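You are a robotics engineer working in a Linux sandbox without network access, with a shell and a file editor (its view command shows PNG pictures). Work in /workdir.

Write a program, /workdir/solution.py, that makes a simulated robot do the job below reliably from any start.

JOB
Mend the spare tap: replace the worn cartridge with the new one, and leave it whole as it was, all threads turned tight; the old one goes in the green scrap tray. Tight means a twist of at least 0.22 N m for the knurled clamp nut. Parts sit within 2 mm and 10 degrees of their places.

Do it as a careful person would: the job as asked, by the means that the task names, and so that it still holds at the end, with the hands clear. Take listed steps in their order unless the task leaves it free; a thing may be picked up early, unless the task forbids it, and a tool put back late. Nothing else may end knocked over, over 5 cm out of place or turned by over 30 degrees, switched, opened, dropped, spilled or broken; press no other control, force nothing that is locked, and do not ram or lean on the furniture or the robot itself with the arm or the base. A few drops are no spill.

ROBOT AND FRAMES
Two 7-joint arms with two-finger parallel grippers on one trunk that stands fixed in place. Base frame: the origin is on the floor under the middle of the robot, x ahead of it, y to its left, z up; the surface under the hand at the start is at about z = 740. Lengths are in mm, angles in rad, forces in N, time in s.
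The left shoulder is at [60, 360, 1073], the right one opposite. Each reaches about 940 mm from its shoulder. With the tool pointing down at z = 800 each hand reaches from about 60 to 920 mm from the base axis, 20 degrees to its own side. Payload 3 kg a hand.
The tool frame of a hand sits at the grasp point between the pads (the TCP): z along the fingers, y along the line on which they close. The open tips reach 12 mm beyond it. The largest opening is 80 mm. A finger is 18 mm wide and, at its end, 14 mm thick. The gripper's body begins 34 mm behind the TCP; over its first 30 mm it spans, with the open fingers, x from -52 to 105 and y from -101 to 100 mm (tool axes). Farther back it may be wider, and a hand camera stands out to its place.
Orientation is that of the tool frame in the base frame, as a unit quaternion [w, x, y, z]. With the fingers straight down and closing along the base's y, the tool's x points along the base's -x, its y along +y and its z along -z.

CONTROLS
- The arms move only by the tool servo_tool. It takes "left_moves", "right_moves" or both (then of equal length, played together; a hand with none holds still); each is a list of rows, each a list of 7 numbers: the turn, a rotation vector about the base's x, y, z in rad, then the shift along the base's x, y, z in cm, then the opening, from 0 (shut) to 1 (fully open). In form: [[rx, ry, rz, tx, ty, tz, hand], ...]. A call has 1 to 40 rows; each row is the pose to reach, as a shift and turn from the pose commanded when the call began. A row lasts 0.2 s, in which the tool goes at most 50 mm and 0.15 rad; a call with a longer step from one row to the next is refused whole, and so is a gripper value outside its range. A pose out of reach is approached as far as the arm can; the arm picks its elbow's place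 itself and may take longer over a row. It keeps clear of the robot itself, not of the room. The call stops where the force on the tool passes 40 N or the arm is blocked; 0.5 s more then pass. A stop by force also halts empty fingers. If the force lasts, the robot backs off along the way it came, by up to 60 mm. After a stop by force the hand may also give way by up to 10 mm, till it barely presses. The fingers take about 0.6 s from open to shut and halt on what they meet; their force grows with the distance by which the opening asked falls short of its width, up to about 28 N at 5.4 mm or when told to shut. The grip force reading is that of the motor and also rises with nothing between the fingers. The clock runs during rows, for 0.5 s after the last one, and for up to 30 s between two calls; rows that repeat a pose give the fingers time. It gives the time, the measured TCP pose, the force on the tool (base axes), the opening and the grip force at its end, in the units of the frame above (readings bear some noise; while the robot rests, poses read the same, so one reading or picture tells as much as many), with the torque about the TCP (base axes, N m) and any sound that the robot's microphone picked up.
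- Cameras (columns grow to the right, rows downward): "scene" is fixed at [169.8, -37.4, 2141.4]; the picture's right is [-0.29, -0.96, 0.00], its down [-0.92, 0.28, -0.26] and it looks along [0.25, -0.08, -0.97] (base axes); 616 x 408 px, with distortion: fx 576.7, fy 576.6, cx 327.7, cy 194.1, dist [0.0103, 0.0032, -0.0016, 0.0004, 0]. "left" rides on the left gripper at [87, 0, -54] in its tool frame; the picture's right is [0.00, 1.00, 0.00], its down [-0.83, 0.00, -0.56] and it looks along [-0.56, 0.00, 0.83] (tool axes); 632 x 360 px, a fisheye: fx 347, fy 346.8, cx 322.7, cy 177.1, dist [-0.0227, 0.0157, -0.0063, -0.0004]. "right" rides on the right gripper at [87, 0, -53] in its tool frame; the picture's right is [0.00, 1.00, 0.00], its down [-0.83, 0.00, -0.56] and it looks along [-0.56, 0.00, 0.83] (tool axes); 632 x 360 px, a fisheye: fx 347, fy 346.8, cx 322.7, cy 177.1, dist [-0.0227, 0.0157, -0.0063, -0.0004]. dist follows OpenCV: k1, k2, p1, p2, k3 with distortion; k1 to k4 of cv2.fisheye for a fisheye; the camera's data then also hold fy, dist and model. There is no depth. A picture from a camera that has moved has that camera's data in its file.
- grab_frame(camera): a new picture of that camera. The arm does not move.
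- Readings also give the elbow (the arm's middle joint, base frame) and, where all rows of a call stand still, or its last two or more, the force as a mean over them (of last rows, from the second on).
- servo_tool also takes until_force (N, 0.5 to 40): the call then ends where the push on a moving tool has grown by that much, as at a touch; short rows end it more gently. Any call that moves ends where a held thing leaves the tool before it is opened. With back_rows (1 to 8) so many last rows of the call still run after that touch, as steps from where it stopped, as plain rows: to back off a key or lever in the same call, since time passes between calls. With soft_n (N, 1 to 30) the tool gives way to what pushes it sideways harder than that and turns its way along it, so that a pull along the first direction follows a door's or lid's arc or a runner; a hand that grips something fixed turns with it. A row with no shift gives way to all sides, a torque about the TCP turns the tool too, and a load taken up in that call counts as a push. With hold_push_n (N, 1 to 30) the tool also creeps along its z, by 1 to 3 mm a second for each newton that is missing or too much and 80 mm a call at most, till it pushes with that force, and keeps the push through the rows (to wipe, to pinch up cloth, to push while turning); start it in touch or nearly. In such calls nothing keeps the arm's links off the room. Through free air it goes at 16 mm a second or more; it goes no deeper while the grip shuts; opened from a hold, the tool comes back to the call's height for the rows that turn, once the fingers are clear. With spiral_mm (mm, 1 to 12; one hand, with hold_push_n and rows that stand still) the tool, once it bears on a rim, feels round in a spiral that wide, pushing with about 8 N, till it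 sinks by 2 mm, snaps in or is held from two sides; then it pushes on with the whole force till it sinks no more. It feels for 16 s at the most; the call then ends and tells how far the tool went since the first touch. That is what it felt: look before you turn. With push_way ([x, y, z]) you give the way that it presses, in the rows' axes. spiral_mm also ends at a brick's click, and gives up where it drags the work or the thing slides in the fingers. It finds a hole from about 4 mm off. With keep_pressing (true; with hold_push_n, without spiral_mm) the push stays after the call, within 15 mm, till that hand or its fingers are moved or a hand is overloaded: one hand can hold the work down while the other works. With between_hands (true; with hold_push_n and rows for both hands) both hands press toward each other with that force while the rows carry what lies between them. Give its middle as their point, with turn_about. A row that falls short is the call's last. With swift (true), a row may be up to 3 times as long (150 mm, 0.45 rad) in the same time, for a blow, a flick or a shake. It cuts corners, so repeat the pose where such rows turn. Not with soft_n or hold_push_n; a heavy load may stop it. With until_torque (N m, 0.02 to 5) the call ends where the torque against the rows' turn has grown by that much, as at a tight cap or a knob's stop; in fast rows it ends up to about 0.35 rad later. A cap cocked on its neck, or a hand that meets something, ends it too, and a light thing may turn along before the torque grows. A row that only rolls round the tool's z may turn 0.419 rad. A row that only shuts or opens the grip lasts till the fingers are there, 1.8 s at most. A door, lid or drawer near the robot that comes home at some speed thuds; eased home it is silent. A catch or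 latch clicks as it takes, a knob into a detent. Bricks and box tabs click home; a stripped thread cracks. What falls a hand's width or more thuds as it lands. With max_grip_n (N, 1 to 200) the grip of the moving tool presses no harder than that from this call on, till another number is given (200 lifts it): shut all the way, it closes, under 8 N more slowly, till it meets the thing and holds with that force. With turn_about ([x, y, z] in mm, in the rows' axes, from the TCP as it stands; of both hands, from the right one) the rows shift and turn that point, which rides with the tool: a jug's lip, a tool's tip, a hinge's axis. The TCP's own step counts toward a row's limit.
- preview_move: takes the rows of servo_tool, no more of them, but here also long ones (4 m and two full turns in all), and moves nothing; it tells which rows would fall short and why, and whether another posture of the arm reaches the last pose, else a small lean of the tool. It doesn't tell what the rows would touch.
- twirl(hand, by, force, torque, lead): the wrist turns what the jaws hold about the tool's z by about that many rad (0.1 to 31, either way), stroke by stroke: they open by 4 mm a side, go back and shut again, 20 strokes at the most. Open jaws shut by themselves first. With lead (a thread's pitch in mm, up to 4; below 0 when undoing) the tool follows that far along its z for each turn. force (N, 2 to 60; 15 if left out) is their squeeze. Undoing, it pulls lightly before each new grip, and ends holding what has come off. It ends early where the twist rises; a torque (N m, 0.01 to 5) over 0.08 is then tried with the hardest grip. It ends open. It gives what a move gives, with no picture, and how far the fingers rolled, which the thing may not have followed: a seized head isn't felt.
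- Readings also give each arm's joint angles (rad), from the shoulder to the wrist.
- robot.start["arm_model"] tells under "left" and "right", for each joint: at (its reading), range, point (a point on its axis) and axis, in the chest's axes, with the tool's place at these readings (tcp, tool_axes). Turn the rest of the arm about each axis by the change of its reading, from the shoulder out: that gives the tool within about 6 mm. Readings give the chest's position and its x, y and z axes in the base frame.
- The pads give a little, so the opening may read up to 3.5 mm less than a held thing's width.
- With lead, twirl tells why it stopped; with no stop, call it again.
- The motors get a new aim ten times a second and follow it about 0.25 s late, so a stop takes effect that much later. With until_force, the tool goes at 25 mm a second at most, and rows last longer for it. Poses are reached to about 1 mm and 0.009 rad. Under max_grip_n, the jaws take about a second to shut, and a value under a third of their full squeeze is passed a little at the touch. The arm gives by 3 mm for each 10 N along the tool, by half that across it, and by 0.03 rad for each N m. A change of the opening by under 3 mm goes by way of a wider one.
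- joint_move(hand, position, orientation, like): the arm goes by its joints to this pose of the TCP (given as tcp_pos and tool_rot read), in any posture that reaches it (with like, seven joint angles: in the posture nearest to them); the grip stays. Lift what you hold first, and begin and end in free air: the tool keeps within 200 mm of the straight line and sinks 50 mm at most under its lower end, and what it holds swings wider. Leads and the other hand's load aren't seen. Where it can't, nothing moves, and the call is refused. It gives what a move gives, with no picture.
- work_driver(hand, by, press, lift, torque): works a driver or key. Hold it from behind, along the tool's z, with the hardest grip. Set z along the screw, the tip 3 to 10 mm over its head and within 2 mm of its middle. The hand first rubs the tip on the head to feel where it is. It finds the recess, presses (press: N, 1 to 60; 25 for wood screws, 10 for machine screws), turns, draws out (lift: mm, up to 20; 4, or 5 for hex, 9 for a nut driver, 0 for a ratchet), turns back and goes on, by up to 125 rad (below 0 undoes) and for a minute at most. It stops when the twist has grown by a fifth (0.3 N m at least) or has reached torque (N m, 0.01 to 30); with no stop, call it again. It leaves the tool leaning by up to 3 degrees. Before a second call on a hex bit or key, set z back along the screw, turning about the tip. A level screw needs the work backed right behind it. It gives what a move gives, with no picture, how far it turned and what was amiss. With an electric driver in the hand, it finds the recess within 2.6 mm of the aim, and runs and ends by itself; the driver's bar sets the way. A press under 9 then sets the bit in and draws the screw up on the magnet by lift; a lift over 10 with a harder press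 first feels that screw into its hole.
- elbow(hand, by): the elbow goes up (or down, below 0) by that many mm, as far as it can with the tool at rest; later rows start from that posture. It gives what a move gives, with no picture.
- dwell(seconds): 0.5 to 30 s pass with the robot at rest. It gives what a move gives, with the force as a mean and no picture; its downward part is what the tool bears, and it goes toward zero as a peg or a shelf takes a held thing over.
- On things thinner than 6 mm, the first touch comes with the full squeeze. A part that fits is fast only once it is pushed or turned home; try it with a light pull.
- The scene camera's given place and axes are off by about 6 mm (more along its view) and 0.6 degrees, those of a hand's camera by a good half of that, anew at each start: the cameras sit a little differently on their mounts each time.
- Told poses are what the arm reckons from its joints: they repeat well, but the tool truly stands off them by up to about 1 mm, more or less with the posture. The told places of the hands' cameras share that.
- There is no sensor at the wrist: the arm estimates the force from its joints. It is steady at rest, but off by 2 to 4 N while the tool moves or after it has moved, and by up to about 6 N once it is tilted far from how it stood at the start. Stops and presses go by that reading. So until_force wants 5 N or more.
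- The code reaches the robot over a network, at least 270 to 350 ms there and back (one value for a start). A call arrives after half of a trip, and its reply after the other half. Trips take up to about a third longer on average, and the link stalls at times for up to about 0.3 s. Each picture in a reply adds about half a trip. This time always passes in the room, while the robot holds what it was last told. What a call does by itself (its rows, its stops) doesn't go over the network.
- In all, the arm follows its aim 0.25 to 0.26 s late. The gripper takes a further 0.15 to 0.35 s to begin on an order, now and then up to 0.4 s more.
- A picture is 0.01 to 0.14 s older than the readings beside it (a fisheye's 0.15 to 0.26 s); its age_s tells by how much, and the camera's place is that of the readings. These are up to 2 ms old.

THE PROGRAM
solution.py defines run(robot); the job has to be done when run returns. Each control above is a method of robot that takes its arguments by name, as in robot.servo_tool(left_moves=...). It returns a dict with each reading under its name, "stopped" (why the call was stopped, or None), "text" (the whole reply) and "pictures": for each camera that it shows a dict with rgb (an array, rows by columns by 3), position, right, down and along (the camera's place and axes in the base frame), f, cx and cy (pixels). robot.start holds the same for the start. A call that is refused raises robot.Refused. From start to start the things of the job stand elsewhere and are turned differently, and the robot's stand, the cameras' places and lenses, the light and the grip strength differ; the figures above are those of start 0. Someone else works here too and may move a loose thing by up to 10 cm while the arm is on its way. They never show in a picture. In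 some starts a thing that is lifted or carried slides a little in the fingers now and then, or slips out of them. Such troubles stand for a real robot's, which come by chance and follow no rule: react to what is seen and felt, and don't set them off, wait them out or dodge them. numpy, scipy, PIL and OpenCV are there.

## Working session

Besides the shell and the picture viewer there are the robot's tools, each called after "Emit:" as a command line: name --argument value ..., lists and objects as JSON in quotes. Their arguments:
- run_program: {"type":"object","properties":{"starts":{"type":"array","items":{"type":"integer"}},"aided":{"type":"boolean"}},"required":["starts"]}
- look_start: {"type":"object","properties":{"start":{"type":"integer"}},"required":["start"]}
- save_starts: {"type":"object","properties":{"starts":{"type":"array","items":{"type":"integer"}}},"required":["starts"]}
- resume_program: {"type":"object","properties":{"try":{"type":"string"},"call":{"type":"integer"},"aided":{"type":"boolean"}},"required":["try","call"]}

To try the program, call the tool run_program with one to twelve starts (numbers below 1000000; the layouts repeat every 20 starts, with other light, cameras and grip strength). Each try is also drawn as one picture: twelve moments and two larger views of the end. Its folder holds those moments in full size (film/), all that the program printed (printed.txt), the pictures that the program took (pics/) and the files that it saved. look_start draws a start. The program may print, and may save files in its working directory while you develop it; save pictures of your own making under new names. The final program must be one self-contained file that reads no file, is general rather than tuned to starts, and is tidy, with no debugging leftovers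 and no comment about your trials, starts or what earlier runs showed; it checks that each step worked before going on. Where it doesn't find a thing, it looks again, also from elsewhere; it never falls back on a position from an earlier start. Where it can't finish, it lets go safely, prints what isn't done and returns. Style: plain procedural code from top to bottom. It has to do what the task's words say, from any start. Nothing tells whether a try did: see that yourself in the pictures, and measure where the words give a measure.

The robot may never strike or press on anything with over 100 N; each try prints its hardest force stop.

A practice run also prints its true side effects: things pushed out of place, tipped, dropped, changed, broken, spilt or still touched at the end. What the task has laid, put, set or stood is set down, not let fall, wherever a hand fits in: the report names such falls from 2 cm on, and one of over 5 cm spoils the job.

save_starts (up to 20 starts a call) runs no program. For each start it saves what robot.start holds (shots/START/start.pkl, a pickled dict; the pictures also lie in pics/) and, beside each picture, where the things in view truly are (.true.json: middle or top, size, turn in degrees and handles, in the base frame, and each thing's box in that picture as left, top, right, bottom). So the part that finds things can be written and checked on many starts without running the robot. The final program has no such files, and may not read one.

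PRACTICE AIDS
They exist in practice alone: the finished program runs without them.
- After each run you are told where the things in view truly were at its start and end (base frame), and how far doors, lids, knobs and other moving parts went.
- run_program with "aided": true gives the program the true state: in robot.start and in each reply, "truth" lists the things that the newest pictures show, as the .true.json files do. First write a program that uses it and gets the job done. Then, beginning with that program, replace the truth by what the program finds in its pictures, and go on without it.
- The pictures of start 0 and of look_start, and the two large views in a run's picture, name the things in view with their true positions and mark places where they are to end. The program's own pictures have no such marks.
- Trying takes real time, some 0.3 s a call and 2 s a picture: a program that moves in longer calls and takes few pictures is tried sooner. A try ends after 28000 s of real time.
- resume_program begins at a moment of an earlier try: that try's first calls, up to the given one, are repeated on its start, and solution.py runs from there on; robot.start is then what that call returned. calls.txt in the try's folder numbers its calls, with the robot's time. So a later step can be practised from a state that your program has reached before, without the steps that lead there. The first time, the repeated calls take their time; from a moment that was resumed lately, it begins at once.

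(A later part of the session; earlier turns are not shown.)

```bash
cd /workdir && ls && wc -l src/*.py && cat dev/build.sh && cat src/70_job.py
```

```text
__pycache__
dev
pics
runs
shots
solution.py
src
start0
   99 src/00_head.py
  148 src/10_shapes.py
   57 src/20_models.py
  146 src/30_vision.py
  211 src/40_search.py
  187 src/50_arm.py
  366 src/60_plan.py
  579 src/70_job.py
 1793 total
#!/bin/bash
cd /workdir; cat src/*.py "$@" > solution.py; python3 -m py_compile solution.py && wc -l solution.py
# ---------------------------------------------------------------- looking

SURE, CLEAR = 0.33, 0.47
STEM_TOP = TABLE + 167.6
PITCH = 1.5
THREAD = 3 * PITCH
CAMERA = np.array([87.0, 0.0, -53.0])


def view_of(spot, yaw, length):
    """The hand pose from which the camera looks at a spot from that far."""
    hand = hand_pose((0, 0, 0), yaw)
    return shifted(hand, spot - apply(hand, CAMERA + length * np.array([-0.56, 0, 0.83])))


def near_tap(point, reach):
    return "body" in state["at"] and np.linalg.norm(point[:2] - state["at"]["body"][:2, 3]) < reach


def survey_bench(name):
    """Find the tap, calibrate the camera on it, and chart the bench with the tray and the new cartridge."""
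    state.update(dict.fromkeys(CHARTS, np.full(MAP_SIZE, 999.0)), mount=np.eye(4), at={})
    shots, score = [], 0.0
    for place in ((450, -270, 1120), (480, 0, 1120), (400, -200, 1150), (520, -250, 1100)):
        if score < 0.3:
            move(hand_pose(place, 0, -15))
            shots.append(take_shot())
        if score < 0.3 and len(shots) > 1:
            learn_wood(shots)
            score, tap = best_of(search(name, [shot], colour_seeds(name, [shot], [100], 3), "standing")
                                 for shot in shots)
    if score < 0.3:
        raise Trouble("the tap was not found")
    count = len(shots)
    for yaw, height in ((-50, 260), (20, 215), (100, 250), (165, 215)):
        move(hand_pose(tap[:3, 3] + height * UP, yaw))
        shots.append(take_shot())
    for used in (count, count + 1, count + 4):
        tap = fit(tap_shapes(), tap, shots[:used], [], STANDING, (10, 8, 6, 4, 3, 2, 1.5, 1),
                  mount_freedom=(4, 4, 6, 0.006, 0.006, 0.006))
    if min(quality(name, tap, [shot]) for shot in shots[count:]) < SURE:
        raise Setback("it was not made out from all sides")
    state["at"][name] = tap
    state["turning_place"] = tap[:2, 3] + (-50, 60)
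    for other, height in (("tray", 4), ("new", 28)):
        score, T = search(other, shots[:count], colour_seeds(other, shots[:count], [height], 4), "standing")
        if score > 0.3:
            state["at"][other] = T
    map_bench(shots)
    locate("tray")
    locate("new")
    return True


def is_seated(name, T, proud):
    """Whether a part at T sits on its seat, or at most so far above it."""
    off = inverse(state["at"]["body"] @ SEAT[name]) @ T
    return (np.hypot(*off[:2, 3]) < 2.5 and -2.5 < off[2, 3] < 1.8 + proud and tilt_of(off) < 6
            and (name != "lever" or abs(yaw_of(off)) < 10))


def close_shots(spot, lengths):
    """Two pictures of a spot from different sides."""
    covers, obstacles, shots = scene(state["held"]), obstacles_now(), []
    views = [dict(cost=posture_cost(hand) + length / 15, hand=hand) for yaw in range(-60, 166, 15)
             for length in lengths for hand in [view_of(spot, yaw, length)]
             if load_points(hand)[:, 2].min(initial=np.inf) > TABLE + 90]
    around = spot + lattice([-12, 12], [-12, 12], [0, 12])

    def more_cost(view):
        covered = hidden(covers, around, apply(view["hand"], CAMERA)).mean()
        return 3 * crowding(way_down(view["hand"]), 80, obstacles) + 40 * covered

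    for _ in range(2):
        best = cheapest(views, more_cost)
        if best:
            travel(best["hand"])
            shots.append(take_shot())
            views = [view for view in views if abs(hand_yaw(view["hand"]) - hand_yaw(best["hand"])) > 70]
    return shots


def examine(name, spot):
    """Look at a spot from close by, for the thing's likeliest pose around there and its quality."""
    shots = close_shots(spot, (200, 240, 290, 350) if name in SEAT else (330, 380))
    if not shots:
        return 0.0, None
    seeds = [seed for seed in colour_seeds(name, shots, [100] if name == "body" else [12, 45], 4)
             if np.linalg.norm((seed - spot)[:2]) < 130]
    if name not in SEAT:
        return search(name, shots, [spot] + seeds, "standing")
    on_seat = fit(SHAPES[name], state["at"]["body"] @ SEAT[name], shots, scene(), ANYHOW, (4, 3, 2, 1.5, 1))
    score, T = best_of([(quality(name, on_seat, shots), on_seat), search(name, shots, [spot] + seeds, "resting")])
    if score < 0.55:
        seeds = [spot, spot + 30 * UP] if spot[2] > TABLE + 90 else [seed + 15 * UP for seed in [spot] + seeds[:1]]
        leaning_score, leaning = search(name, shots, seeds, "leaning")
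        score, T = best_of([(score, T), (leaning_score - 0.04, leaning)])
    if name == "lever":  # on its side, it looks much the same either way round
        rolled = fit(SHAPES[name], T @ pose((0, 0, 16.8), about("x", 180)), shots, scene(), ANYHOW, (4, 3, 2, 1.5, 1))
        score, T = best_of([(score, T), (credit(name, rolled, shots) - 0.01, rolled)])
    return score, T


def likely_spots(name):
    """Spots where a missing thing may be: where it was last, on the tap, and what one overview after another shows."""
    if name in state["last_seen"]:
        last = state["last_seen"][name]
        spots = [middle_of(name, last)]
        if name in SEAT:
            below = np.array([*spots[0][:2], floor_at(spots[0]) + 12])
            spots = [middle_of(name, state["at"]["body"] @ SEAT[name]), below]
        yield from spots if near_tap(last[:3, 3], 20) else spots[::-1]
    shots = []
    for x, y, yaw in ((-20, -110, 0), (-20, 140, 0), (60, -40, 160), (50, -130, 90), (50, 60, -70), (-60, 0, 20)):
        travel(hand_pose((*state["turning_place"] + (x, y), 1100), yaw, -15))
        shots = shots[-2:] + [take_shot()]
        seeds = colour_seeds(name, shots, [100] if name == "body" else [12, 45], 5)
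        finds = [search(name, shots, [seed], "resting" if name in SEAT else "standing") for seed in seeds]
        yield from [middle_of(name, T) for score, T in sorted(finds, key=lambda find: -find[0])[:2] if score > 0.22]


def locate(name):
    """See to it that a thing's place is known. The search ends at a clear find, or else takes the best one."""
    if is_known(name):
        return
    if name != "body":
        locate("body")
    if not state["held"]:
        state["opening"] = 1.0
    finds, tried = [(0.0, None)], []
    for spot in likely_spots(name):
        possible = (name == "body" or near_tap(spot, 480)) and on_map("to_tall", spot) > -10
        if possible and all(np.linalg.norm(spot - other) > 25 for other in tried):
            tried.append(spot)
            finds.append(examine(name, spot))
        if best_of(finds)[0] > CLEAR - 0.08 * (name == "old") - 0.01 * len(tried):
            break
    score, T = best_of(finds)
    if score < SURE:
        raise Trouble(f"the {name} was not found")
    if name == "ring" and T[2, 2] < 0:
        T = T @ pose((0, 0, 9), about("x", 180))
    if name in SEAT and is_seated(name, T, THREAD * (name == "nut")):
        state["stack"].append(name)
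    else:
        state["at"][name] = T


def confirm(name, shot):
    """Correct a thing's place by a picture from close by, and tell whether it is about where it was."""
    before = state["at"][name]
    fits = [fit(shapes_of(name), before @ pose(turn=about("z", yaw)), [shot], scene(name), STANDING)
            for yaw in ((0, 30, -30) if name in ("old", "new") else (0,))]
    score, T = best_of((quality(name, T, [shot]), T) for T in fits)
    if score < SURE - 0.06 * (apart(before, T) < 4):
        forget(name)
        locate(name)
        return False
    state["at"][name] = T
    return apart(before, T) < 6


def check_grasp(shot):
    """See how the held part sits in the fingers, and tell whether that is about as was thought."""
    name, hand, before = state["held"], state["hand"], pose_of(state["held"])
    finds = [(quality(name, before, [shot]) + 0.05, before)]
    for sideways in ([0], range(-10, 11)):
        shifts = lattice(sideways, [0], range(-5, 6)) @ hand[:3, :3].T
        freedom = (5 if len(sideways) > 1 else 1e-3, 1e-3, 5, 1e-5, 0.2, 0.2 if name == "lever" else 1e-5)
        for slid, pitch in itertools.product((-3, 7, 17), (0, 12, -12, 25, -25)):
            T = hand @ pose((0, 0, slid), about("y", pitch)) @ state["grasp"]
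            T = shifted(T, shifts[rough_match(SHAPES[name], T, shifts, [shot], []).argmax()])
            T = fit(SHAPES[name], T, [shot], [], freedom, (3, 2, 1.5, 1), hand[:3, :3])
            doubt = min(0.004 * apart(before, T), 0.05) + 0.1 * (len(sideways) > 1)
            finds.append((quality(name, T, [shot]) - doubt, T))
    score, T = best_of(finds)
    if score < SURE - 0.05 or apart(before, T) < 2:
        return True
    state["grasp"] = inverse(hand) @ T
    return apart(before, T) < 4


def check_groove(shot):
    """Dark stripes on the new cartridge mark the ends of its groove: see whether one faces the camera."""
    T = pose_of("new")
    camera = apply(inverse(T), camera_of(shot)[:3, 3])
    facing = 90 * round(np.degrees(np.arctan2(camera[1], camera[0])) / 90)
    angles = np.radians(facing + np.arange(-36, 37, 1.5))
    spots = np.array([[(17.2 * np.cos(angle), 17.2 * np.sin(angle), z) for angle in angles] for z in range(17, 31, 2)])
    tints = sample(shot["tints"], project(shot, apply(T, spots))).mean(0)
    blue = tints[:, 0] + tints[:, 2]
    striped = np.median(blue) - blue[14:-14].min() > 0.3
    if striped == (facing % 180 == 0):
        state["grasp"] = state["grasp"] @ pose(turn=about("z", 90))


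# ---------------------------------------------------------------- handling parts

TIGHT = 0.22
NUT_GRIP = 34.0
STROKE = (-55.0, 145.0)  # the hand's yaws between which it turns the nut

# The height above the bench at which each part, coming down, first meets the tap.
ENTRY = {"old": 120.0, "new": 120.0, "ring": 137.0, "nut": 120.0, "dome": 136.0, "lever": 167.6}


def touch(target, step=10.0, force=7.0):
    """Go to a hand pose, but stop at a touch; tell by how much the hand stayed short of it."""
    move(target, step, until_force=force)
    return np.linalg.norm(target[:3, 3] - state["hand"][:3, 3])


def let_go(spare=SPARE_OPENING):
    """Open the fingers and draw them back."""
    state["held"] = None
    set_fingers(state["width"] + spare)
    move(backed(state["hand"], 50), 15.0)


def lift_clear(back=0):
    """Gently draw the held part back by so much, or else lift it off the tap; tell whether it came."""
    top = TABLE + 135 if state["held"] in ("old", "new") else STEM_TOP
    height = max(top + 15 - load_points(state["hand"])[:, 2].min(), 15)
    return touch(backed(state["hand"], back) if back else raised(state["hand"], height), 5.0, 12.0) < 5


def push(shift, pressing):
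    """Shift the hand slowly, pressing down or not; tell whether it was held up."""
    if not pressing:
        return touch(shifted(state["hand"], shift), 5.0, 15.0) > np.linalg.norm(shift) / 2
    rows = [row()] * 5 + [row(shift=share * shift) for share in np.linspace(0, 1, int(np.linalg.norm(shift) / 6) + 1)]
    return bool(servo(rows, hold_push_n=6, push_way=[0, 0, -1]))


def nudge(name, plan):
    """Push or roll a part with the shut fingers."""
    state["opening"] = 0.0
    travel(backed(plan["hand"], 70), plan["hand"], shifted(plan["hand"], plan["shift"]))
    before = pose_of(name)
    if confirm(name, take_shot()):
        hand = shifted(plan["hand"], (middle_of(name, pose_of(name)) - middle_of(name, before)) * [1, 1, 0])
        blocked = touch(backed(hand, 6)) > 3
        if not blocked:
            touch(hand, 2.0, 5.0)
            blocked = push(plan["shift"], plan["on_top"])
        move(backed(state["hand"], 70), 15.0)
        forget(name)
        locate(name)
        if blocked or np.linalg.norm(middle_of(name, pose_of(name)) - middle_of(name, before)) < 6:
            raise mishap(plan["hand"], "it does not let itself be pushed")


def make_room(name):
    """Clear the way to a part that cannot be gripped: take up a neighbour, or else push the part itself."""
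    T = pose_of(name)
    for other in SEAT:
        if other != name and other in state["at"] and np.linalg.norm((pose_of(other) - T)[:2, 3]) < 180:
            if plan_grasp(name, T, 3, other) and plan_grasp(other, pose_of(other), 3):
                return pick(other)
    plan = name not in state["stack"] and plan_nudge(name)
    if not plan:
        raise Trouble("there is no room to grip it")
    return nudge(name, plan)


def pick(name):
    """Take a part, off the tap or from wherever it lies."""
    if state["held"]:
        spots = free_spots(state["held"])
        set_down(state["held"], [(cost + max(0.0, 170 - np.linalg.norm(spot[:2] - pose_of(name)[:2, 3])), spot)
                                 for cost, spot in spots])
    for part in SEAT:
        locate(part)
    for _ in range(5):
        seated, before = name in state["stack"], pose_of(name)
        plan = name == "lever" and plan_roll(before)
        if plan:
            nudge(name, plan)
            raise Setback("it had fallen over")
        plan = plan_grasp(name, before, 0) or not seated and plan_grasp(name, before, 3)
        if not plan:
            make_room(name)
            raise Setback("there was no room to grip it")
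        opening = min(80.0, plan["opening"])
        state["opening"] = opening / 80
        strokes = [hand_pose(plan["hand"][:3, 3], yaw) for yaw in STROKE if seated and name == "nut"]
        travel(backed(plan["hand"], plan["back"]), plan["hand"], *strokes)
        if confirm("body" if seated else name, take_shot()):
            break
    else:
        raise Setback("it does not stay in one place")
    T = pose_of(name)
    hand = T @ inverse(before) @ plan["hand"]
    blocked = touch(hand) > 4
    if not blocked:
        set_fingers(0)
    if blocked or not -4.5 < state["width"] - plan["width"] < 2:
        set_fingers(opening)
        move(backed(hand, plan["back"]), 15.0)
        forget(name)
        raise mishap(hand, "the fingers did not get hold of it")
    if plan["rank"]:  # should it lie like this again, another grip gets its turn
        state["mishaps"].append(hand)
    grasp = inverse(hand) @ T
    grasp[[0, 2], 3] += (inverse(state["hand"]) @ hand)[[0, 2], 3]
    if seated and name == "nut":
        unscrew(opening)
    forget(name)
    state.update(held=name, grasp=grasp, fitting=plan["rank"] == 0)
    if not lift_clear(0 if near_tap(T[:3, 3], 25) else plan["back"]):
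        forget(name)
        let_go()
        raise Setback("it sticks")
    shot = take_shot()
    check_grasp(shot)
    if name == "new" and state["fitting"]:
        check_groove(shot)


def turn_nut(yaw, rise):
    """Turn the gripped nut by one stroke. If that meets with force, the tap may have shifted."""
    if roll_to(yaw, rise):
        let_go()
        forget("body")
        raise Setback("it jams")


def unscrew(opening):
    """Turn the gripped nut stroke by stroke until a light pull lifts it off its thread."""
    rise = PITCH * (STROKE[1] - STROKE[0]) / 360
    bottom = state["hand"][:3, 3]
    for stroke in range(14):
        pulled = raised(state["hand"], 8)
        touch(pulled, 2.0)
        if state["hand"][2, 3] > pulled[2, 3] - 4:
            return
        set_fingers(opening)
        roll_to(STROKE[0])
        move(hand_pose(bottom + min(stroke * rise, THREAD) * UP, STROKE[0]))
        set_fingers(0)
        turn_nut(STROKE[1], rise)
    let_go()
    raise Trouble("it does not come off its thread")


def set_down(name, spots):
    """Set the held part down on one of the spots."""
    plan = plan_rest(name, spots)
    if not plan:
        raise Trouble("there is no room to set it down")
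    travel(raised(plan["hand"], 35), plan["hand"])
    shot = take_shot()
    if not check_grasp(shot):
        raise Setback("it slid in the fingers")
    if floor_at(plan["settled"][:3, 3]) > TABLE and not confirm("tray", shot):
        raise Setback("the tray was moved")
    if touch(raised(plan["hand"], 8), force=6.0) < 2:
        touch(raised(plan["hand"], 0 if plan["fall"] else -6), 2.0, 5.0)
    if state["hand"][2, 3] - plan["hand"][2, 3] > 22:
        move(raised(state["hand"], 60), 15.0)
        raise mishap(plan["hand"], "something is in the way")
    state["at"][name] = plan["settled"]
    let_go(SPARE_OPENING if hand_lean(state["hand"]) < 10 else 8)
    if plan["rank"] == 1:
        confirm(name, take_shot())
    else:
        forget(name)


def plan_seat(name):
    """The hand pose at which the held part is home, or the nut on top of its thread."""
    seats = seatings(name, state["grasp"])
    if not seats:
        raise Setback("it is askew in the fingers")
    seat = cheapest(seats, lambda option: min(crowding([option["hand"]], 80, []), RANK)) or seats[0]
    return raised(seat["hand"], THREAD * (name == "nut"))


def put_on(name):
    """Slide the held part onto its seat, let go, and see that it sits there."""
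    bottom = SEAT[name][2, 3] + THREAD * (name == "nut")
    top = 135 if name == "new" else STEM_TOP - TABLE
    travel(raised(plan_seat(name), top + 15 - bottom))
    shot = take_shot()
    if not check_grasp(shot):
        raise Setback("it slid in the fingers")
    if not confirm("body", shot):
        raise Setback("the tap was moved")
    seat = plan_seat(name)
    travel(raised(seat, top + 10 - bottom))
    if touch(raised(seat, ENTRY[name] + 4 - bottom), force=6.0) < 2:
        touch(raised(seat, -5), 2.0, 6.0)
    short, before = state["hand"][2, 3] - seat[2, 3], np.inf
    while 1.5 < short < before - 1:
        servo([row()] * 5, hold_push_n=8, spiral_mm=4, push_way=[0, 0, -1])
        short, before = state["hand"][2, 3] - seat[2, 3], short
    if short > 2.5:
        state["fitting"] = False
        lift_clear()
        raise Setback(f"it stays {short:.0f} mm short of its seat")
    state["stack"].append(name)
    let_go()
    check_seat(name, THREAD * (name == "nut"))


def check_seat(name, proud):
    """See that the part on top of the tap sits there, at most so far above its seat."""
    shot = take_shot()
    confirm("body", shot)
    seat = pose_of(name)
    forget(name)
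    freedom = (0.1, 0.1, 5, 0.01, 0.02, 0.05 if name == "lever" else 1e-5)
    T = fit(SHAPES[name], raised(seat, proud), [shot], scene(), freedom)
    if quality(name, T, [shot]) < SURE or not is_seated(name, T, proud):
        raise Setback("it does not sit right")
    state["stack"].append(name)


def reach_round_nut(place):
    """Wind the open hand back to the start of a stroke, with the nut between the fingers."""
    roll_to(STROKE[1])
    if touch(hand_pose(place, STROKE[1])) > 3:
        raise Setback("the fingers do not get round it")


def twist_in_turning():
    """Turn the hand on in short steps, and tell the mean twist against that in N m."""
    twists = []
    for _ in range(6):
        servo([row((0, 0, -0.065 * count)) for count in range(1, 5)])
        twists.append(state["twist"])
    return np.mean(twists[1:])


def tighten():
    """Run the nut down its thread and turn it until it is tight. The pads slip before the thread could strip."""
    _, height, width, back, _ = GRIPS["nut"][0]
    place, turns = apply(pose_of("nut"), (0, 0, height + back)), (STROKE[1] - STROKE[0]) / 360
    state["opening"] = (width + SPARE_OPENING) / 80
    travel(hand_pose(place + 50 * UP, STROKE[1]), *(hand_pose(place, yaw) for yaw in STROKE))
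    for stroke in range(5):
        reach_round_nut(place + (THREAD - stroke * turns * PITCH) * UP)
        set_fingers(0, force=NUT_GRIP)
        turn_nut(STROKE[0], -turns * PITCH - 0.8)
        set_fingers(width + SPARE_OPENING)
    for _ in range(6):
        reach_round_nut(place)
        take_in(state["robot"].twirl(hand="right", by=3.0, force=NUT_GRIP, torque=TIGHT + 0.1, lead=PITCH))
        reach_round_nut(place)
        idle = twist_in_turning()
        set_fingers(0, force=NUT_GRIP)
        twist = twist_in_turning() - idle
        set_fingers(width + SPARE_OPENING)
        if twist >= TIGHT:
            break
    move(raised(state["hand"], 50), 15.0)
    check_seat("nut", 0.0)
    print(f"The clamp nut holds a twist of {twist:.2f} N m.")
    return twist >= TIGHT


# ---------------------------------------------------------------- the job

def stands_on_bench(name):
    T = state["at"][name]
    return tilt_of(T) < 8 and T[2, 3] < TABLE + 8


def lies_in_tray(name):
    skin = apply(inverse(state["at"]["tray"]) @ state["at"][name], SKINS[name])
    return np.abs(skin[:, :2]).max() < 57 and skin[:, 2].min() < 12


def take_off(name):
    locate("body")
    locate(name)
    if name in state["at"] and stands_on_bench(name):
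        return True
    if state["held"] != name:
        pick(name)
    set_down(name, free_spots(name))
    return False


def scrap(name):
    for needed in ("body", name, "tray"):
        locate(needed)
    if name in state["at"] and lies_in_tray(name):
        return True
    if state["held"] != name:
        pick(name)
    set_down(name, tray_spots() + [(cost + RANK, spot) for cost, spot in free_spots(name)])
    return False


def put_back(name):
    locate("body")
    locate(name)
    if name in state["stack"]:
        return name != "nut" or tighten()
    if state["held"] != name:
        pick(name)
    if state["fitting"] and seatings(name, state["grasp"]):
        put_on(name)
    else:
        set_down(name, free_spots(name))
    return False


def check_tray(name):
    """Look once more whether the worn cartridge is in the tray."""
    if name in state["at"] and "tray" in state["at"]:
        shots = close_shots(middle_of(name, state["at"][name]), (200, 240, 290))
        if all(quality(name, state["at"][name], [shot]) < SURE - 0.05 for shot in shots):
            forget("tray")
            forget(name)
    return scrap(name)


def persist(step, name):
    """Work at a step until it tells that it is done."""
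    for _ in range(24):
        try:
            if step(name):
                return
        except (Setback, state["robot"].Refused) as setback:
            print(f"{name}: {setback}")
    raise Trouble("it did not work in many tries")


def empty_hand(name):
    if state["held"]:
        locate("body")
        set_down(name, free_spots(name))
    return True


def withdraw():
    """Set down what is still held, and lift the open hand clear."""
    try:
        persist(empty_hand, state["held"])
    except Trouble:
        print(f"There is no place for the {state['held']}; it is lowered where it is.")
        state["held"] = None
        touch(raised(state["hand"], TABLE + 12 - state["hand"][2, 3]), force=6.0)
    set_fingers(min(80.0, state["width"] + SPARE_OPENING))
    move(raised(state["hand"], max(0.0, 1080 - state["hand"][2, 3])))


STEPS = [(survey_bench, "body", "find the tap, the tray and the new cartridge"),
         (take_off, "lever", "take off the lever"),
         (take_off, "dome", "take off the dome"),
         (take_off, "nut", "unscrew the clamp nut"),
         (take_off, "ring", "take off the thrust ring"),
         (scrap, "old", "put the worn cartridge in the tray"),
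         (put_back, "new", "put in the new cartridge"),
         (put_back, "ring", "put back the thrust ring"),
         (put_back, "nut", "screw the clamp nut tight"),
         (put_back, "dome", "put back the dome"),
         (put_back, "lever", "put back the lever"),
         (check_tray, "old", "see that the worn cartridge is still in the tray")]


def run(robot):
    state.update(robot=robot, mount=np.eye(4), at={}, last_seen={}, mishaps=[], bumped=False, held=None,
                 opening=1.0, stack=["old", "ring", "nut", "dome", "lever"], arm=robot.start["arm_model"]["right"],
                 chest=pose(robot.start["chest position"], np.transpose(robot.start["chest axes"])))
    take_in(robot.start)
    park_left_arm()
    for number, (step, name, words) in enumerate(STEPS):
        try:
            persist(step, name)
        except Trouble as trouble:
            print(f"Could not {words}: {trouble}.")
            print("Not done:", "; ".join(words for _, _, words in STEPS[number:]))
            break
    else:
        print("The tap is mended.")
    withdraw()
```

```bash
cd /workdir && cat src/60_plan.py
```

```text
# ---------------------------------------------------------------- planning

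ROOM = 10.0
SPARE_OPENING = 14.0
STEEPEST = 70.0
RANK = 1000.0
ROLL = 28.0  # how far the fingertips go to roll the lever's handle by a quarter turn
GRIPPER = skin_of([block((-24, -104, -64), (24, 104, -32)), block((-54, -23, -84), (-24, 23, -35)),
                   block((24, -28, -88), (108, 28, -35)), block((-40, -108, -108), (40, 108, -64), spacing=15),
                   turned([(0, -270, 0), (70, -270, 0), (58, -108, 0), (0, -108, 0)], spacing=20)])

TAP_TOP = [turned([(0, 100, 0), (85, 100, 0), (85, 190, 0), (0, 190, 0)])]

# Where a part may be gripped: on which of its shapes, how far along it, how wide it is there, and how far
# the TCP stays back and aside. The first grip is the one by which it is taken off and put on.
CARTRIDGE_GRIPS = [(1, 68, 10, 0, 0), (1, 62, 10, 6, 0), (0, 47, 24.2, 0, 0), (0, 47, 24.2, 6, 0), (0, 20, 34.2, 6, 0)]
GRIPS = {"old": CARTRIDGE_GRIPS, "new": CARTRIDGE_GRIPS,
         "ring": [(0, 6, 34.2, 8, 0), (0, 4.5, 34.2, 2, 0), (0, 5.5, 34.2, 9, 6), (0, 5.5, 34.2, 9, -6)],
         "nut": [(0, 20, 49.2, 7, 0), (0, 13, 49.2, 0, 0), (0, 13, 49.2, 6, 0), (0, 6, 49.2, 4, 0)],
         "dome": [(0, 24, 57.4, 5.5, 0), (0, 20, 57.4, 0, 0), (0, 14, 57.4, 5, 0), (0, 7, 57.4, 0, 0)],
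         "lever": [(0, 9.4, 25.6, 4, 0), (0, 9.4, 25.6, 9, 0), (1, 38, 13.6, 4, 0), (1, 38, 13.6, 8, 0),
                   (1, 54, 15.6, 7, 0)]}

# How far from upright a part may be set down, to settle on its base by itself.
SLACK = {"old": 20, "new": 20, "ring": 60, "nut": 30, "dome": 25, "lever": 25}


def hand_points(hand, width):
    return np.r_[apply(hand, GRIPPER), skin_of(finger_shapes(hand, width))]


def load_points(hand):
    return apply(hand @ state["grasp"], SKINS[state["held"]]) if state["held"] else np.zeros((0, 3))


def gaps(points, obstacles):
    """How near the points come to strange things on the bench, to the leaflet or a wall, and to each obstacle."""
    height = points[:, 2] - TABLE
    low = points[height < 60]
    beyond = np.c_[on_map("to_clutter", low), low[:, 2] - TABLE - 42]
    clutter = np.linalg.norm(np.maximum(beyond, 0), axis=1) + np.minimum(beyond.max(1) + 5, 0)
    tall = 0.3 * (on_map("to_tall", points[::3] - np.outer(height[::3], (0.25, 0, 0))) + 8)
    found = [clutter.min(initial=ROOM), tall.min()]
    points = points[height < 260]
    points = points[np.argsort(points[:, 2])]
    for shape in obstacles:
        middle = apply(shape["at"], (shape["low"] + shape["high"]) / 2)
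        reach = np.abs(shape["at"][:3, :3]) @ (shape["high"] - shape["low"]) / 2 + ROOM
        near = points[:np.searchsorted(points[:, 2], middle[2] + reach[2])]
        near = near[(np.abs(near[:, 0] - middle[0]) < reach[0]) & (np.abs(near[:, 1] - middle[1]) < reach[1])]
        found.append(distance([shape], near).min() if len(near) else ROOM)
    return np.array(found)


def crowding(hands, width, obstacles):
    """0 where the hand has room at all these poses, more the nearer it comes to things, infinite where it hits."""
    own, least = hand_points(np.eye(4), width), np.inf
    for some in filter(None, (hands[:1], hands[1:])):
        points = np.concatenate([apply(hand, own) for hand in some])
        least = np.minimum(least, gaps(points, obstacles))
        if least.min() < 0 or points[:, 2].min() < TABLE:
            return np.inf
    short = np.maximum(ROOM - least, 0)
    return np.sum(short + short ** 3 / 40)


def mishap(hand, words):
    """A setback that is held against hand poses like this one from now on."""
    state["mishaps"].append(hand)
    return Setback(words)


def cheapest(options, more_cost, patience=250):
    """The option that costs least, once more_cost is added to its own; None if none can be done."""
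    def own_cost(option):
        blame = sum(0.5 ** (apart_in_plan(option["hand"], hand) / 25) for hand in state["mishaps"])
        return option["cost"] + (60 * blame ** 3 + 40 * blame if blame < 2.5 else np.inf)

    best, least, hard = None, np.inf, []
    for tried, option in enumerate(sorted(options, key=own_cost)):
        if own_cost(option) >= least or best and tried > patience or len(hard) > 40:
            break
        total = own_cost(option) + more_cost(option)
        if total + max([cost for hand, cost in hard if apart(option["hand"], hand) < 25], default=0) < least:
            cost = reach_cost(option["hand"])
            if cost:
                hard.append((option["hand"], cost))
            if total + cost < least:
                best, least = option, total + cost
    return best


def posture_cost(hand):
    yaw = hand_yaw(hand)
    return abs(yaw - 35) / 15 + hand_lean(hand) / 8 if -76 < yaw < 200 and hand_lean(hand) < STEEPEST else np.inf


def way_down(hand):
    return [raised(hand, height) for height in (0, 25, 50, 90, 130)]


def way_in(hand, back):
    """The poses on the way to a hand pose, the last first: down to a place so far behind it, then along the fingers."""
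    return [backed(hand, length) for length in np.arange(0, back - 10, 15)] + way_down(backed(hand, back))


def obstacles_now():
    """All known things and, while a part is missing, the space on top of the tap, where it may be."""
    missing = "body" in state["at"] and not all(is_known(name) for name in SEAT)
    return scene(state["held"]) + (placed(TAP_TOP, state["at"]["body"]) if missing else [])


def moving_points(hand):
    return np.r_[hand_points(hand, max(state["width"], 80 * state["opening"])), load_points(hand)]


def level_for(hands, height):
    """How high the hand has to be, at these attitudes, to pass that far over the bench."""
    return TABLE + height + max(hand[2, 3] - moving_points(hand)[:, 2].min() for hand in hands)


def plan_route(start, target, height):
    """A way over the top of things: up, across at the lowest level above this height that is clear, and down."""
    if apart_in_plan(start, target) < 8:
        return [start, target]
    obstacles, turning_place, least = obstacles_now(), state["turning_place"], np.inf
    base = max(min(start[2, 3], TABLE + 240), target[2, 3], level_for([start, target], height))
    for level, detour in lattice(base + np.array([0, 20, 45, 75, 110, 150]), [0, 1]):
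        cost = (level - base) / 15 + 3 * detour
        if cost < least:
            stops = [(turning_place, start), (turning_place, target)] * int(detour) + [(target[:2, 3], target)]
            across = [raised(start, max(0.0, level - start[2, 3]))]
            across += [pose((*place, level), hand[:3, :3]) for place, hand in stops]
            short = ROOM - np.min([gaps(moving_points(hand), obstacles) for hand in poses_along(across, 20)], axis=0)
            cost += np.sum(np.maximum(short, 0) ** 2)
            if cost < least:
                least, route = cost, [start, *across, target]
    return route


def travel(target, *onward):
    """Go to a hand pose, clear of all things, in a posture that also serves for the poses onward from there."""
    route = plan_route(state["hand"], target, 220 if state["bumped"] or "body" not in state["at"] else 90)
    if max(map(hand_lean, route)) > 10:  # a leaning hand swings the elbow about, so it goes in shorter legs
        route[2:-1] = [hand for leg in zip(route[1:], route[2:-1]) for hand in between(*leg, 30)[::-6][::-1]]
    for number, (before, hand) in enumerate(zip(route, route[1:])):
        if apart(before, hand) > 0.5:
            if len(route) > 2:
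                ease_arm([*route[number + 1:], *onward] if number else [hand])
            state["bumped"] = bool(move(hand, 30.0 if state["held"] else 45.0))
            if state["bumped"] or apart(state["hand"], hand) > 12:
                move(before, 20.0)
                raise mishap(target, "the arm did not get through")


def seatings(name, grasp):
    """Ways to hold a part so gripped at its seat. The dome and the ring, though round, are best turned as they were."""
    yaws = {"lever": [0], "old": [0, 180], "new": [0, 180]}.get(name, range(0, 360, 15))
    return [dict(cost=posture_cost(hand) + 8 * (yaw != 0 and name in ("dome", "ring")), hand=hand) for yaw in yaws
            for hand in [state["at"]["body"] @ pose(SEAT[name][:3, 3], about("z", yaw)) @ inverse(grasp)]
            if hand_lean(hand) < 12 and -60 < hand_yaw(hand) < 150]


def rests(name, grasp, width):
    """Ways to set a part so gripped down at the origin, the best first: the hand, and the pose that the part
    settles in. Standing it up ranks before laying it on its side, and that before leaving it upside down."""
    hand, held = inverse(grasp), hand_pose((0, 0, 0)) @ grasp
    side = unit(held[2, :3] * [name != "lever", 1, 0] + [0, 1e-4, 0])
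    gripper = hand_points(hand, width + 8)
    lying = 45 if name == "lever" else 10
    for rank, tilt, slack in ((1, 0, SLACK[name]), (1 if name == "old" else 2, 90, lying), (3, 180, lying)):
        offs = np.arange(-slack, slack + 1, 5)
        ups = np.outer(np.sin(np.radians(tilt + offs)), side) + np.outer(np.cos(np.radians(tilt + offs)), UP)
        leans = np.degrees(np.arccos(np.clip(ups @ held[2, :3], -1, 1)))
        bottoms = (SKINS[name] @ ups.T).min(0)
        falls = np.maximum(0.5 + bottoms - (gripper @ ups.T).min(0), 0)
        costs = np.where((leans < 56) & (falls < 10), np.abs(offs) + 3 * falls + leans / 8, np.inf)
        for i in np.argsort(costs)[:min(4, np.isfinite(costs).sum())]:
            part = pose(turn=swing(held[:3, :3] @ ups[i], UP)) @ held
            settled = pose(turn=swing(part[:3, :3] @ ups[len(ups) // 2], UP)) @ part
            yield dict(cost=rank * RANK + costs[i], rank=rank, fall=falls[i],
                       hand=raised(part @ hand, falls[i] - bottoms[i] - part[2, 3]),
                       settled=raised(settled, -apply(settled, SKINS[name])[:, 2].min()))


def can_close(name, T, hand, width):
    """Whether the fingers shut to this width on a part at T without meeting the bench or more of the part."""
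    points = hand_points(hand, width)
    return points[:, 2].min() > TABLE and distance(placed(SHAPES[name], T), points[len(GRIPPER):]).min() > -1.5


def grasps(name, T, worst_rank):
    """Ways to grip a part that lies at T. Those by which it can be put on rank first, then the
    others by how well it can be set down from them."""
    options = []
    for number, (index, height, width, back, aside) in enumerate(GRIPS[name] if worst_rank else GRIPS[name][:1]):
        shape = SHAPES[name][index]
        frame = T @ shape["at"]
        axis, spot = frame[:3, 2], apply(frame, (0, 0, height))
        square = "field" not in shape
        first = frame[:3, 1] if square or abs(axis[2]) > 0.95 else unit(np.cross(axis, UP))
        for angle in np.radians(np.arange(0, 360, 90 if square else 15)):
            across = rotation(axis * angle) @ first
            down = unit(across * across[2] - UP)
            pitched = [rotation(across * np.radians(pitch)) @ down
                       for pitch in (0, 20, -20, 32, -32, 44, -44, 54, -54, 66, -66)]
            for way in [-axis] + (pitched if worst_rank else []):
                hand = pose(spot, np.array([np.cross(across, way), across, way]).T) @ pose((aside, 0, -back))
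                if abs(across[2]) < 0.65 and posture_cost(hand) < np.inf:
                    grasp = inverse(hand) @ T
                    seats = seatings(name, grasp) if number == 0 and way @ axis < -0.999 else []
                    twist = abs(wrap(yaw_of(DOWN @ grasp[:3, :3]))) if name == "lever" else 0
                    if seats and twist < 20:
                        cost = posture_cost(hand) + twist + min(seat["cost"] for seat in seats) / 2
                        options.append(dict(cost=cost, rank=0, hand=hand, width=width))
                    elif worst_rank and can_close(name, T, hand, width):
                        rest = next(rests(name, grasp, width), None)
                        if rest and rest["rank"] <= worst_rank:
                            options.append(dict(rest, cost=rest["cost"] + posture_cost(hand), hand=hand, width=width))
    return options


def passes(name, poses, obstacles):
    """Whether a part gets from the first of these poses through the others without running into things."""
    skin = apply(poses[0], SKINS[name])
    sides = SKINS[name][skin[:, 2] > skin[:, 2].min() + 3]
    first = gaps(apply(poses[0], sides), obstacles)
    later = gaps(np.concatenate([apply(T, sides) for T in poses[1:]]), obstacles)
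    return np.all(later > np.minimum(first, 0) - 1.5)


def plan_grasp(name, T, worst_rank, ignoring=None):
    """How to grip a part that lies at T, and from how far back to come to it."""
    others = scene(name, "body", ignoring) + placed(tap_shapes(), state["at"]["body"])
    obstacles = others + placed(SHAPES[name], T)

    def more_cost(option):
        hand = option["hand"]
        hands = way_in(hand, option["back"])
        if near_tap(T[:3, 3], 25):
            return crowding(hands + way_down(hand), option["opening"], obstacles)
        cost = crowding(hands, option["opening"], obstacles)
        return cost if cost < np.inf and passes(name, [step @ inverse(hand) @ T for step in hands], others) else np.inf

    return cheapest([dict(option, cost=option["cost"] + cost, opening=option["width"] + spare, back=back)
                     for option in grasps(name, T, worst_rank) for spare, back, cost in
                     ((SPARE_OPENING, 45, 0), (SPARE_OPENING, 90, 15), (7, 45, 30), (7, 90, 45))], more_cost)


def plan_nudge(name):
    """How to bring a part into the open with the shut fingers: by a push from the side or, if it is
    flat or rolls, by pressing on its top."""
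    T, others = pose_of(name), scene(name)
    skin, middle = apply(T, SKINS[name]), middle_of(name, T)
    low, high = skin[:, 2].min(), skin[:, 2].max()
    rolls = name != "lever" and abs(T[2, 2]) < 0.3
    options, outcomes = [], {}
    for heading, length in itertools.product(range(0, 360, 15), (25, 50, 80, 120)):
        way = about("z", heading)[:, 0]
        goal = middle + length * way
        if (not passes(name, [shifted(T, step * way) for step in range(0, length + 1, 8)], others)
                or on_map("to_edge", goal) < min(on_map("to_edge", middle), 50)):
            continue
        fall = low - floor_at(goal)
        room = min(distance(others, [goal + 70 * UP])[0], on_map("to_tall", goal) - 30)
        end_cost = length / 8 + fall + max(0.0, 90 - room)
        behind = 21 - ((skin - middle) @ way)[np.abs((skin - middle) @ np.cross(UP, way)) < 17].min()
        starts = [(middle - behind * way, 0.75 * low + 0.25 * high, 0)]
        if rolls and abs(way @ T[:3, 2]) < 0.3:
            starts += [(apply(T, (0, 0, min(15, SHAPES[name][0]["high"][2] / 2))), high, 20)]
        elif name == "ring":
            starts += [(middle, high, 20), (middle + 13 * way, high, 30)]
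        pitches = (0, 22, -22, -40, -55, -68)
        for (spot, height, cost), yaw, pitch in itertools.product(starts, range(-75, 196, 15), pitches):
            hand = backed(hand_pose((*spot[:2], height + 9 * abs(np.sin(np.radians(pitch)))), yaw, pitch), 12)
            options.append(dict(cost=cost + end_cost + posture_cost(hand) + abs(wrap(yaw - heading, 90)) / 3,
                                hand=hand, shift=(length + 8) * way, on_top=height == high,
                                end=shifted(T, length * way - fall * UP), key=(heading, length)))

    def more_cost(option):
        hand, shift = option["hand"], option["shift"]
        swept = [shifted(hand, share * shift) for share in (0.25, 0.5, 0.75)]
        cost = crowding(way_in(hand, 70) + swept + way_in(shifted(hand, shift), 70), 0, others)
        if cost < np.inf:
            cost += crowding(way_in(raised(hand, 1), 70), 0, placed(SHAPES[name], T)) / 10
        if cost < np.inf and option["key"] not in outcomes:
            outcomes[option["key"]] = plan_grasp(name, option["end"], 3)
        return cost + (0 if outcomes.get(option["key"]) else RANK - np.linalg.norm(shift))

    return cheapest(options, more_cost, 10000)


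def plan_roll(T):
    """How to roll the lever, fallen at T, a quarter turn towards upright, with the shut fingers on its handle."""
    others, across = scene("lever"), unit(np.cross(T[:3, 0], UP))
    top = apply(T @ SHAPES["lever"][1]["at"], (0, 0, 63)) + 8.5 * UP
    options = []
    for way in (across, -across) if tilt_of(T) > 40 and abs(T[2, 0]) < 0.25 else ():
        ends = [shifted(T, length * way) for length in (0, 12, 24, 36)]
        stays = all(floor_at(point) == floor_at(top) and on_map("to_edge", point) > 20
                    for end in ends for point in (end[:3, 3], middle_of("lever", end)))
        if way @ T[:3, 2] < 0.3 and stays and passes("lever", ends, others):
            heading = np.degrees(np.arctan2(way[1], way[0]))
            options += [dict(cost=posture_cost(hand) + 15 * (turn % 180 == 0), hand=hand, shift=ROLL * way, on_top=True)
                        for turn in (0, 90, 180, 270) for hand in [hand_pose(top - 6 * way + 12 * UP, heading + turn)]]

    def more_cost(option):
        return crowding(way_in(option["hand"], 70) + way_in(shifted(option["hand"], option["shift"]), 70), 0, others)

    return cheapest(options, more_cost)


def free_spots(name):
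    """Places on the bench to lay a part aside, with their costs: near the tap, but
    not beyond its spout, and far from edges and other things."""
    span = np.arange(-300, 301, 20)
    spots = state["at"]["body"][:3, 3] + lattice(span, span, [0])
    size = np.hypot(*SKINS[name][:, :2].T).max() if name != "lever" else 45
    taken = skin_of(scene(name))[::3, :2]
    to_things = np.array([np.linalg.norm(taken - spot[:2], axis=1).min() for spot in spots])
    free = np.min([to_things, on_map("to_clutter", spots) - 30, on_map("to_tall", spots) - 60], axis=0) - size
    to_edge = on_map("to_edge", spots)
    from_tap = apply(inverse(state["at"]["body"]), spots)
    stretch = np.linalg.norm((spots - arm_axes(state["joints"])[0][0])[:, :2], axis=1)
    costs = (np.linalg.norm(from_tap, axis=1) / 12 + 8 * (from_tap[:, 1] < -60) + np.maximum(stretch - 700, 0) / 4
             + np.maximum(130 - to_edge, 0) / 3 + np.maximum(30 - free, 0)
             + (not state["fitting"]) * np.maximum(100 - free, 0) / 3)
    return [(costs[i], spots[i]) for i in np.flatnonzero((free > 10) & (to_edge > size + 25) & (stretch < 790))]


def tray_spots():
    offsets = lattice([-10, 0, 10], [-10, 0, 10], [4])
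    return [(np.linalg.norm(offset), apply(state["at"]["tray"], offset)) for offset in offsets]


def plan_rest(name, spots):
    """Where and how to set the held part down, so that it is easier to grip the next time."""
    obstacles, width = scene(name), state["width"]
    middle = SKINS[name].mean(0)
    for rest in rests(name, state["grasp"], width):
        centred = pose(-apply(rest["settled"], middle) * [1, 1, 0])
        options = [dict(cost=cost + posture_cost(turned_there @ rest["hand"]), fall=rest["fall"], rank=rest["rank"],
                        hand=turned_there @ rest["hand"], settled=turned_there @ rest["settled"])
                   for cost, spot in spots for yaw in range(-70, 200, 20)
                   for turned_there in [pose(spot, about("z", yaw)) @ centred]]
        failed = []

        def more_cost(option):
            T = option["settled"]
            cost = crowding(way_down(option["hand"]), width + 8, obstacles)
            if cost == np.inf or not passes(name, [raised(T, 200), T], obstacles):
                return np.inf
            if name == "old":
                return cost
            if len(failed) < 60 and all(apart(T, other) > 30 for other in failed):
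                if plan_roll(T) if name == "lever" and rest["rank"] > 1 else plan_grasp(name, T, rest["rank"] - 1):
                    return cost
                failed.append(T)
            return cost + RANK

        best = cheapest(options, more_cost, 2500)
        if best:
            return best
    return None
```

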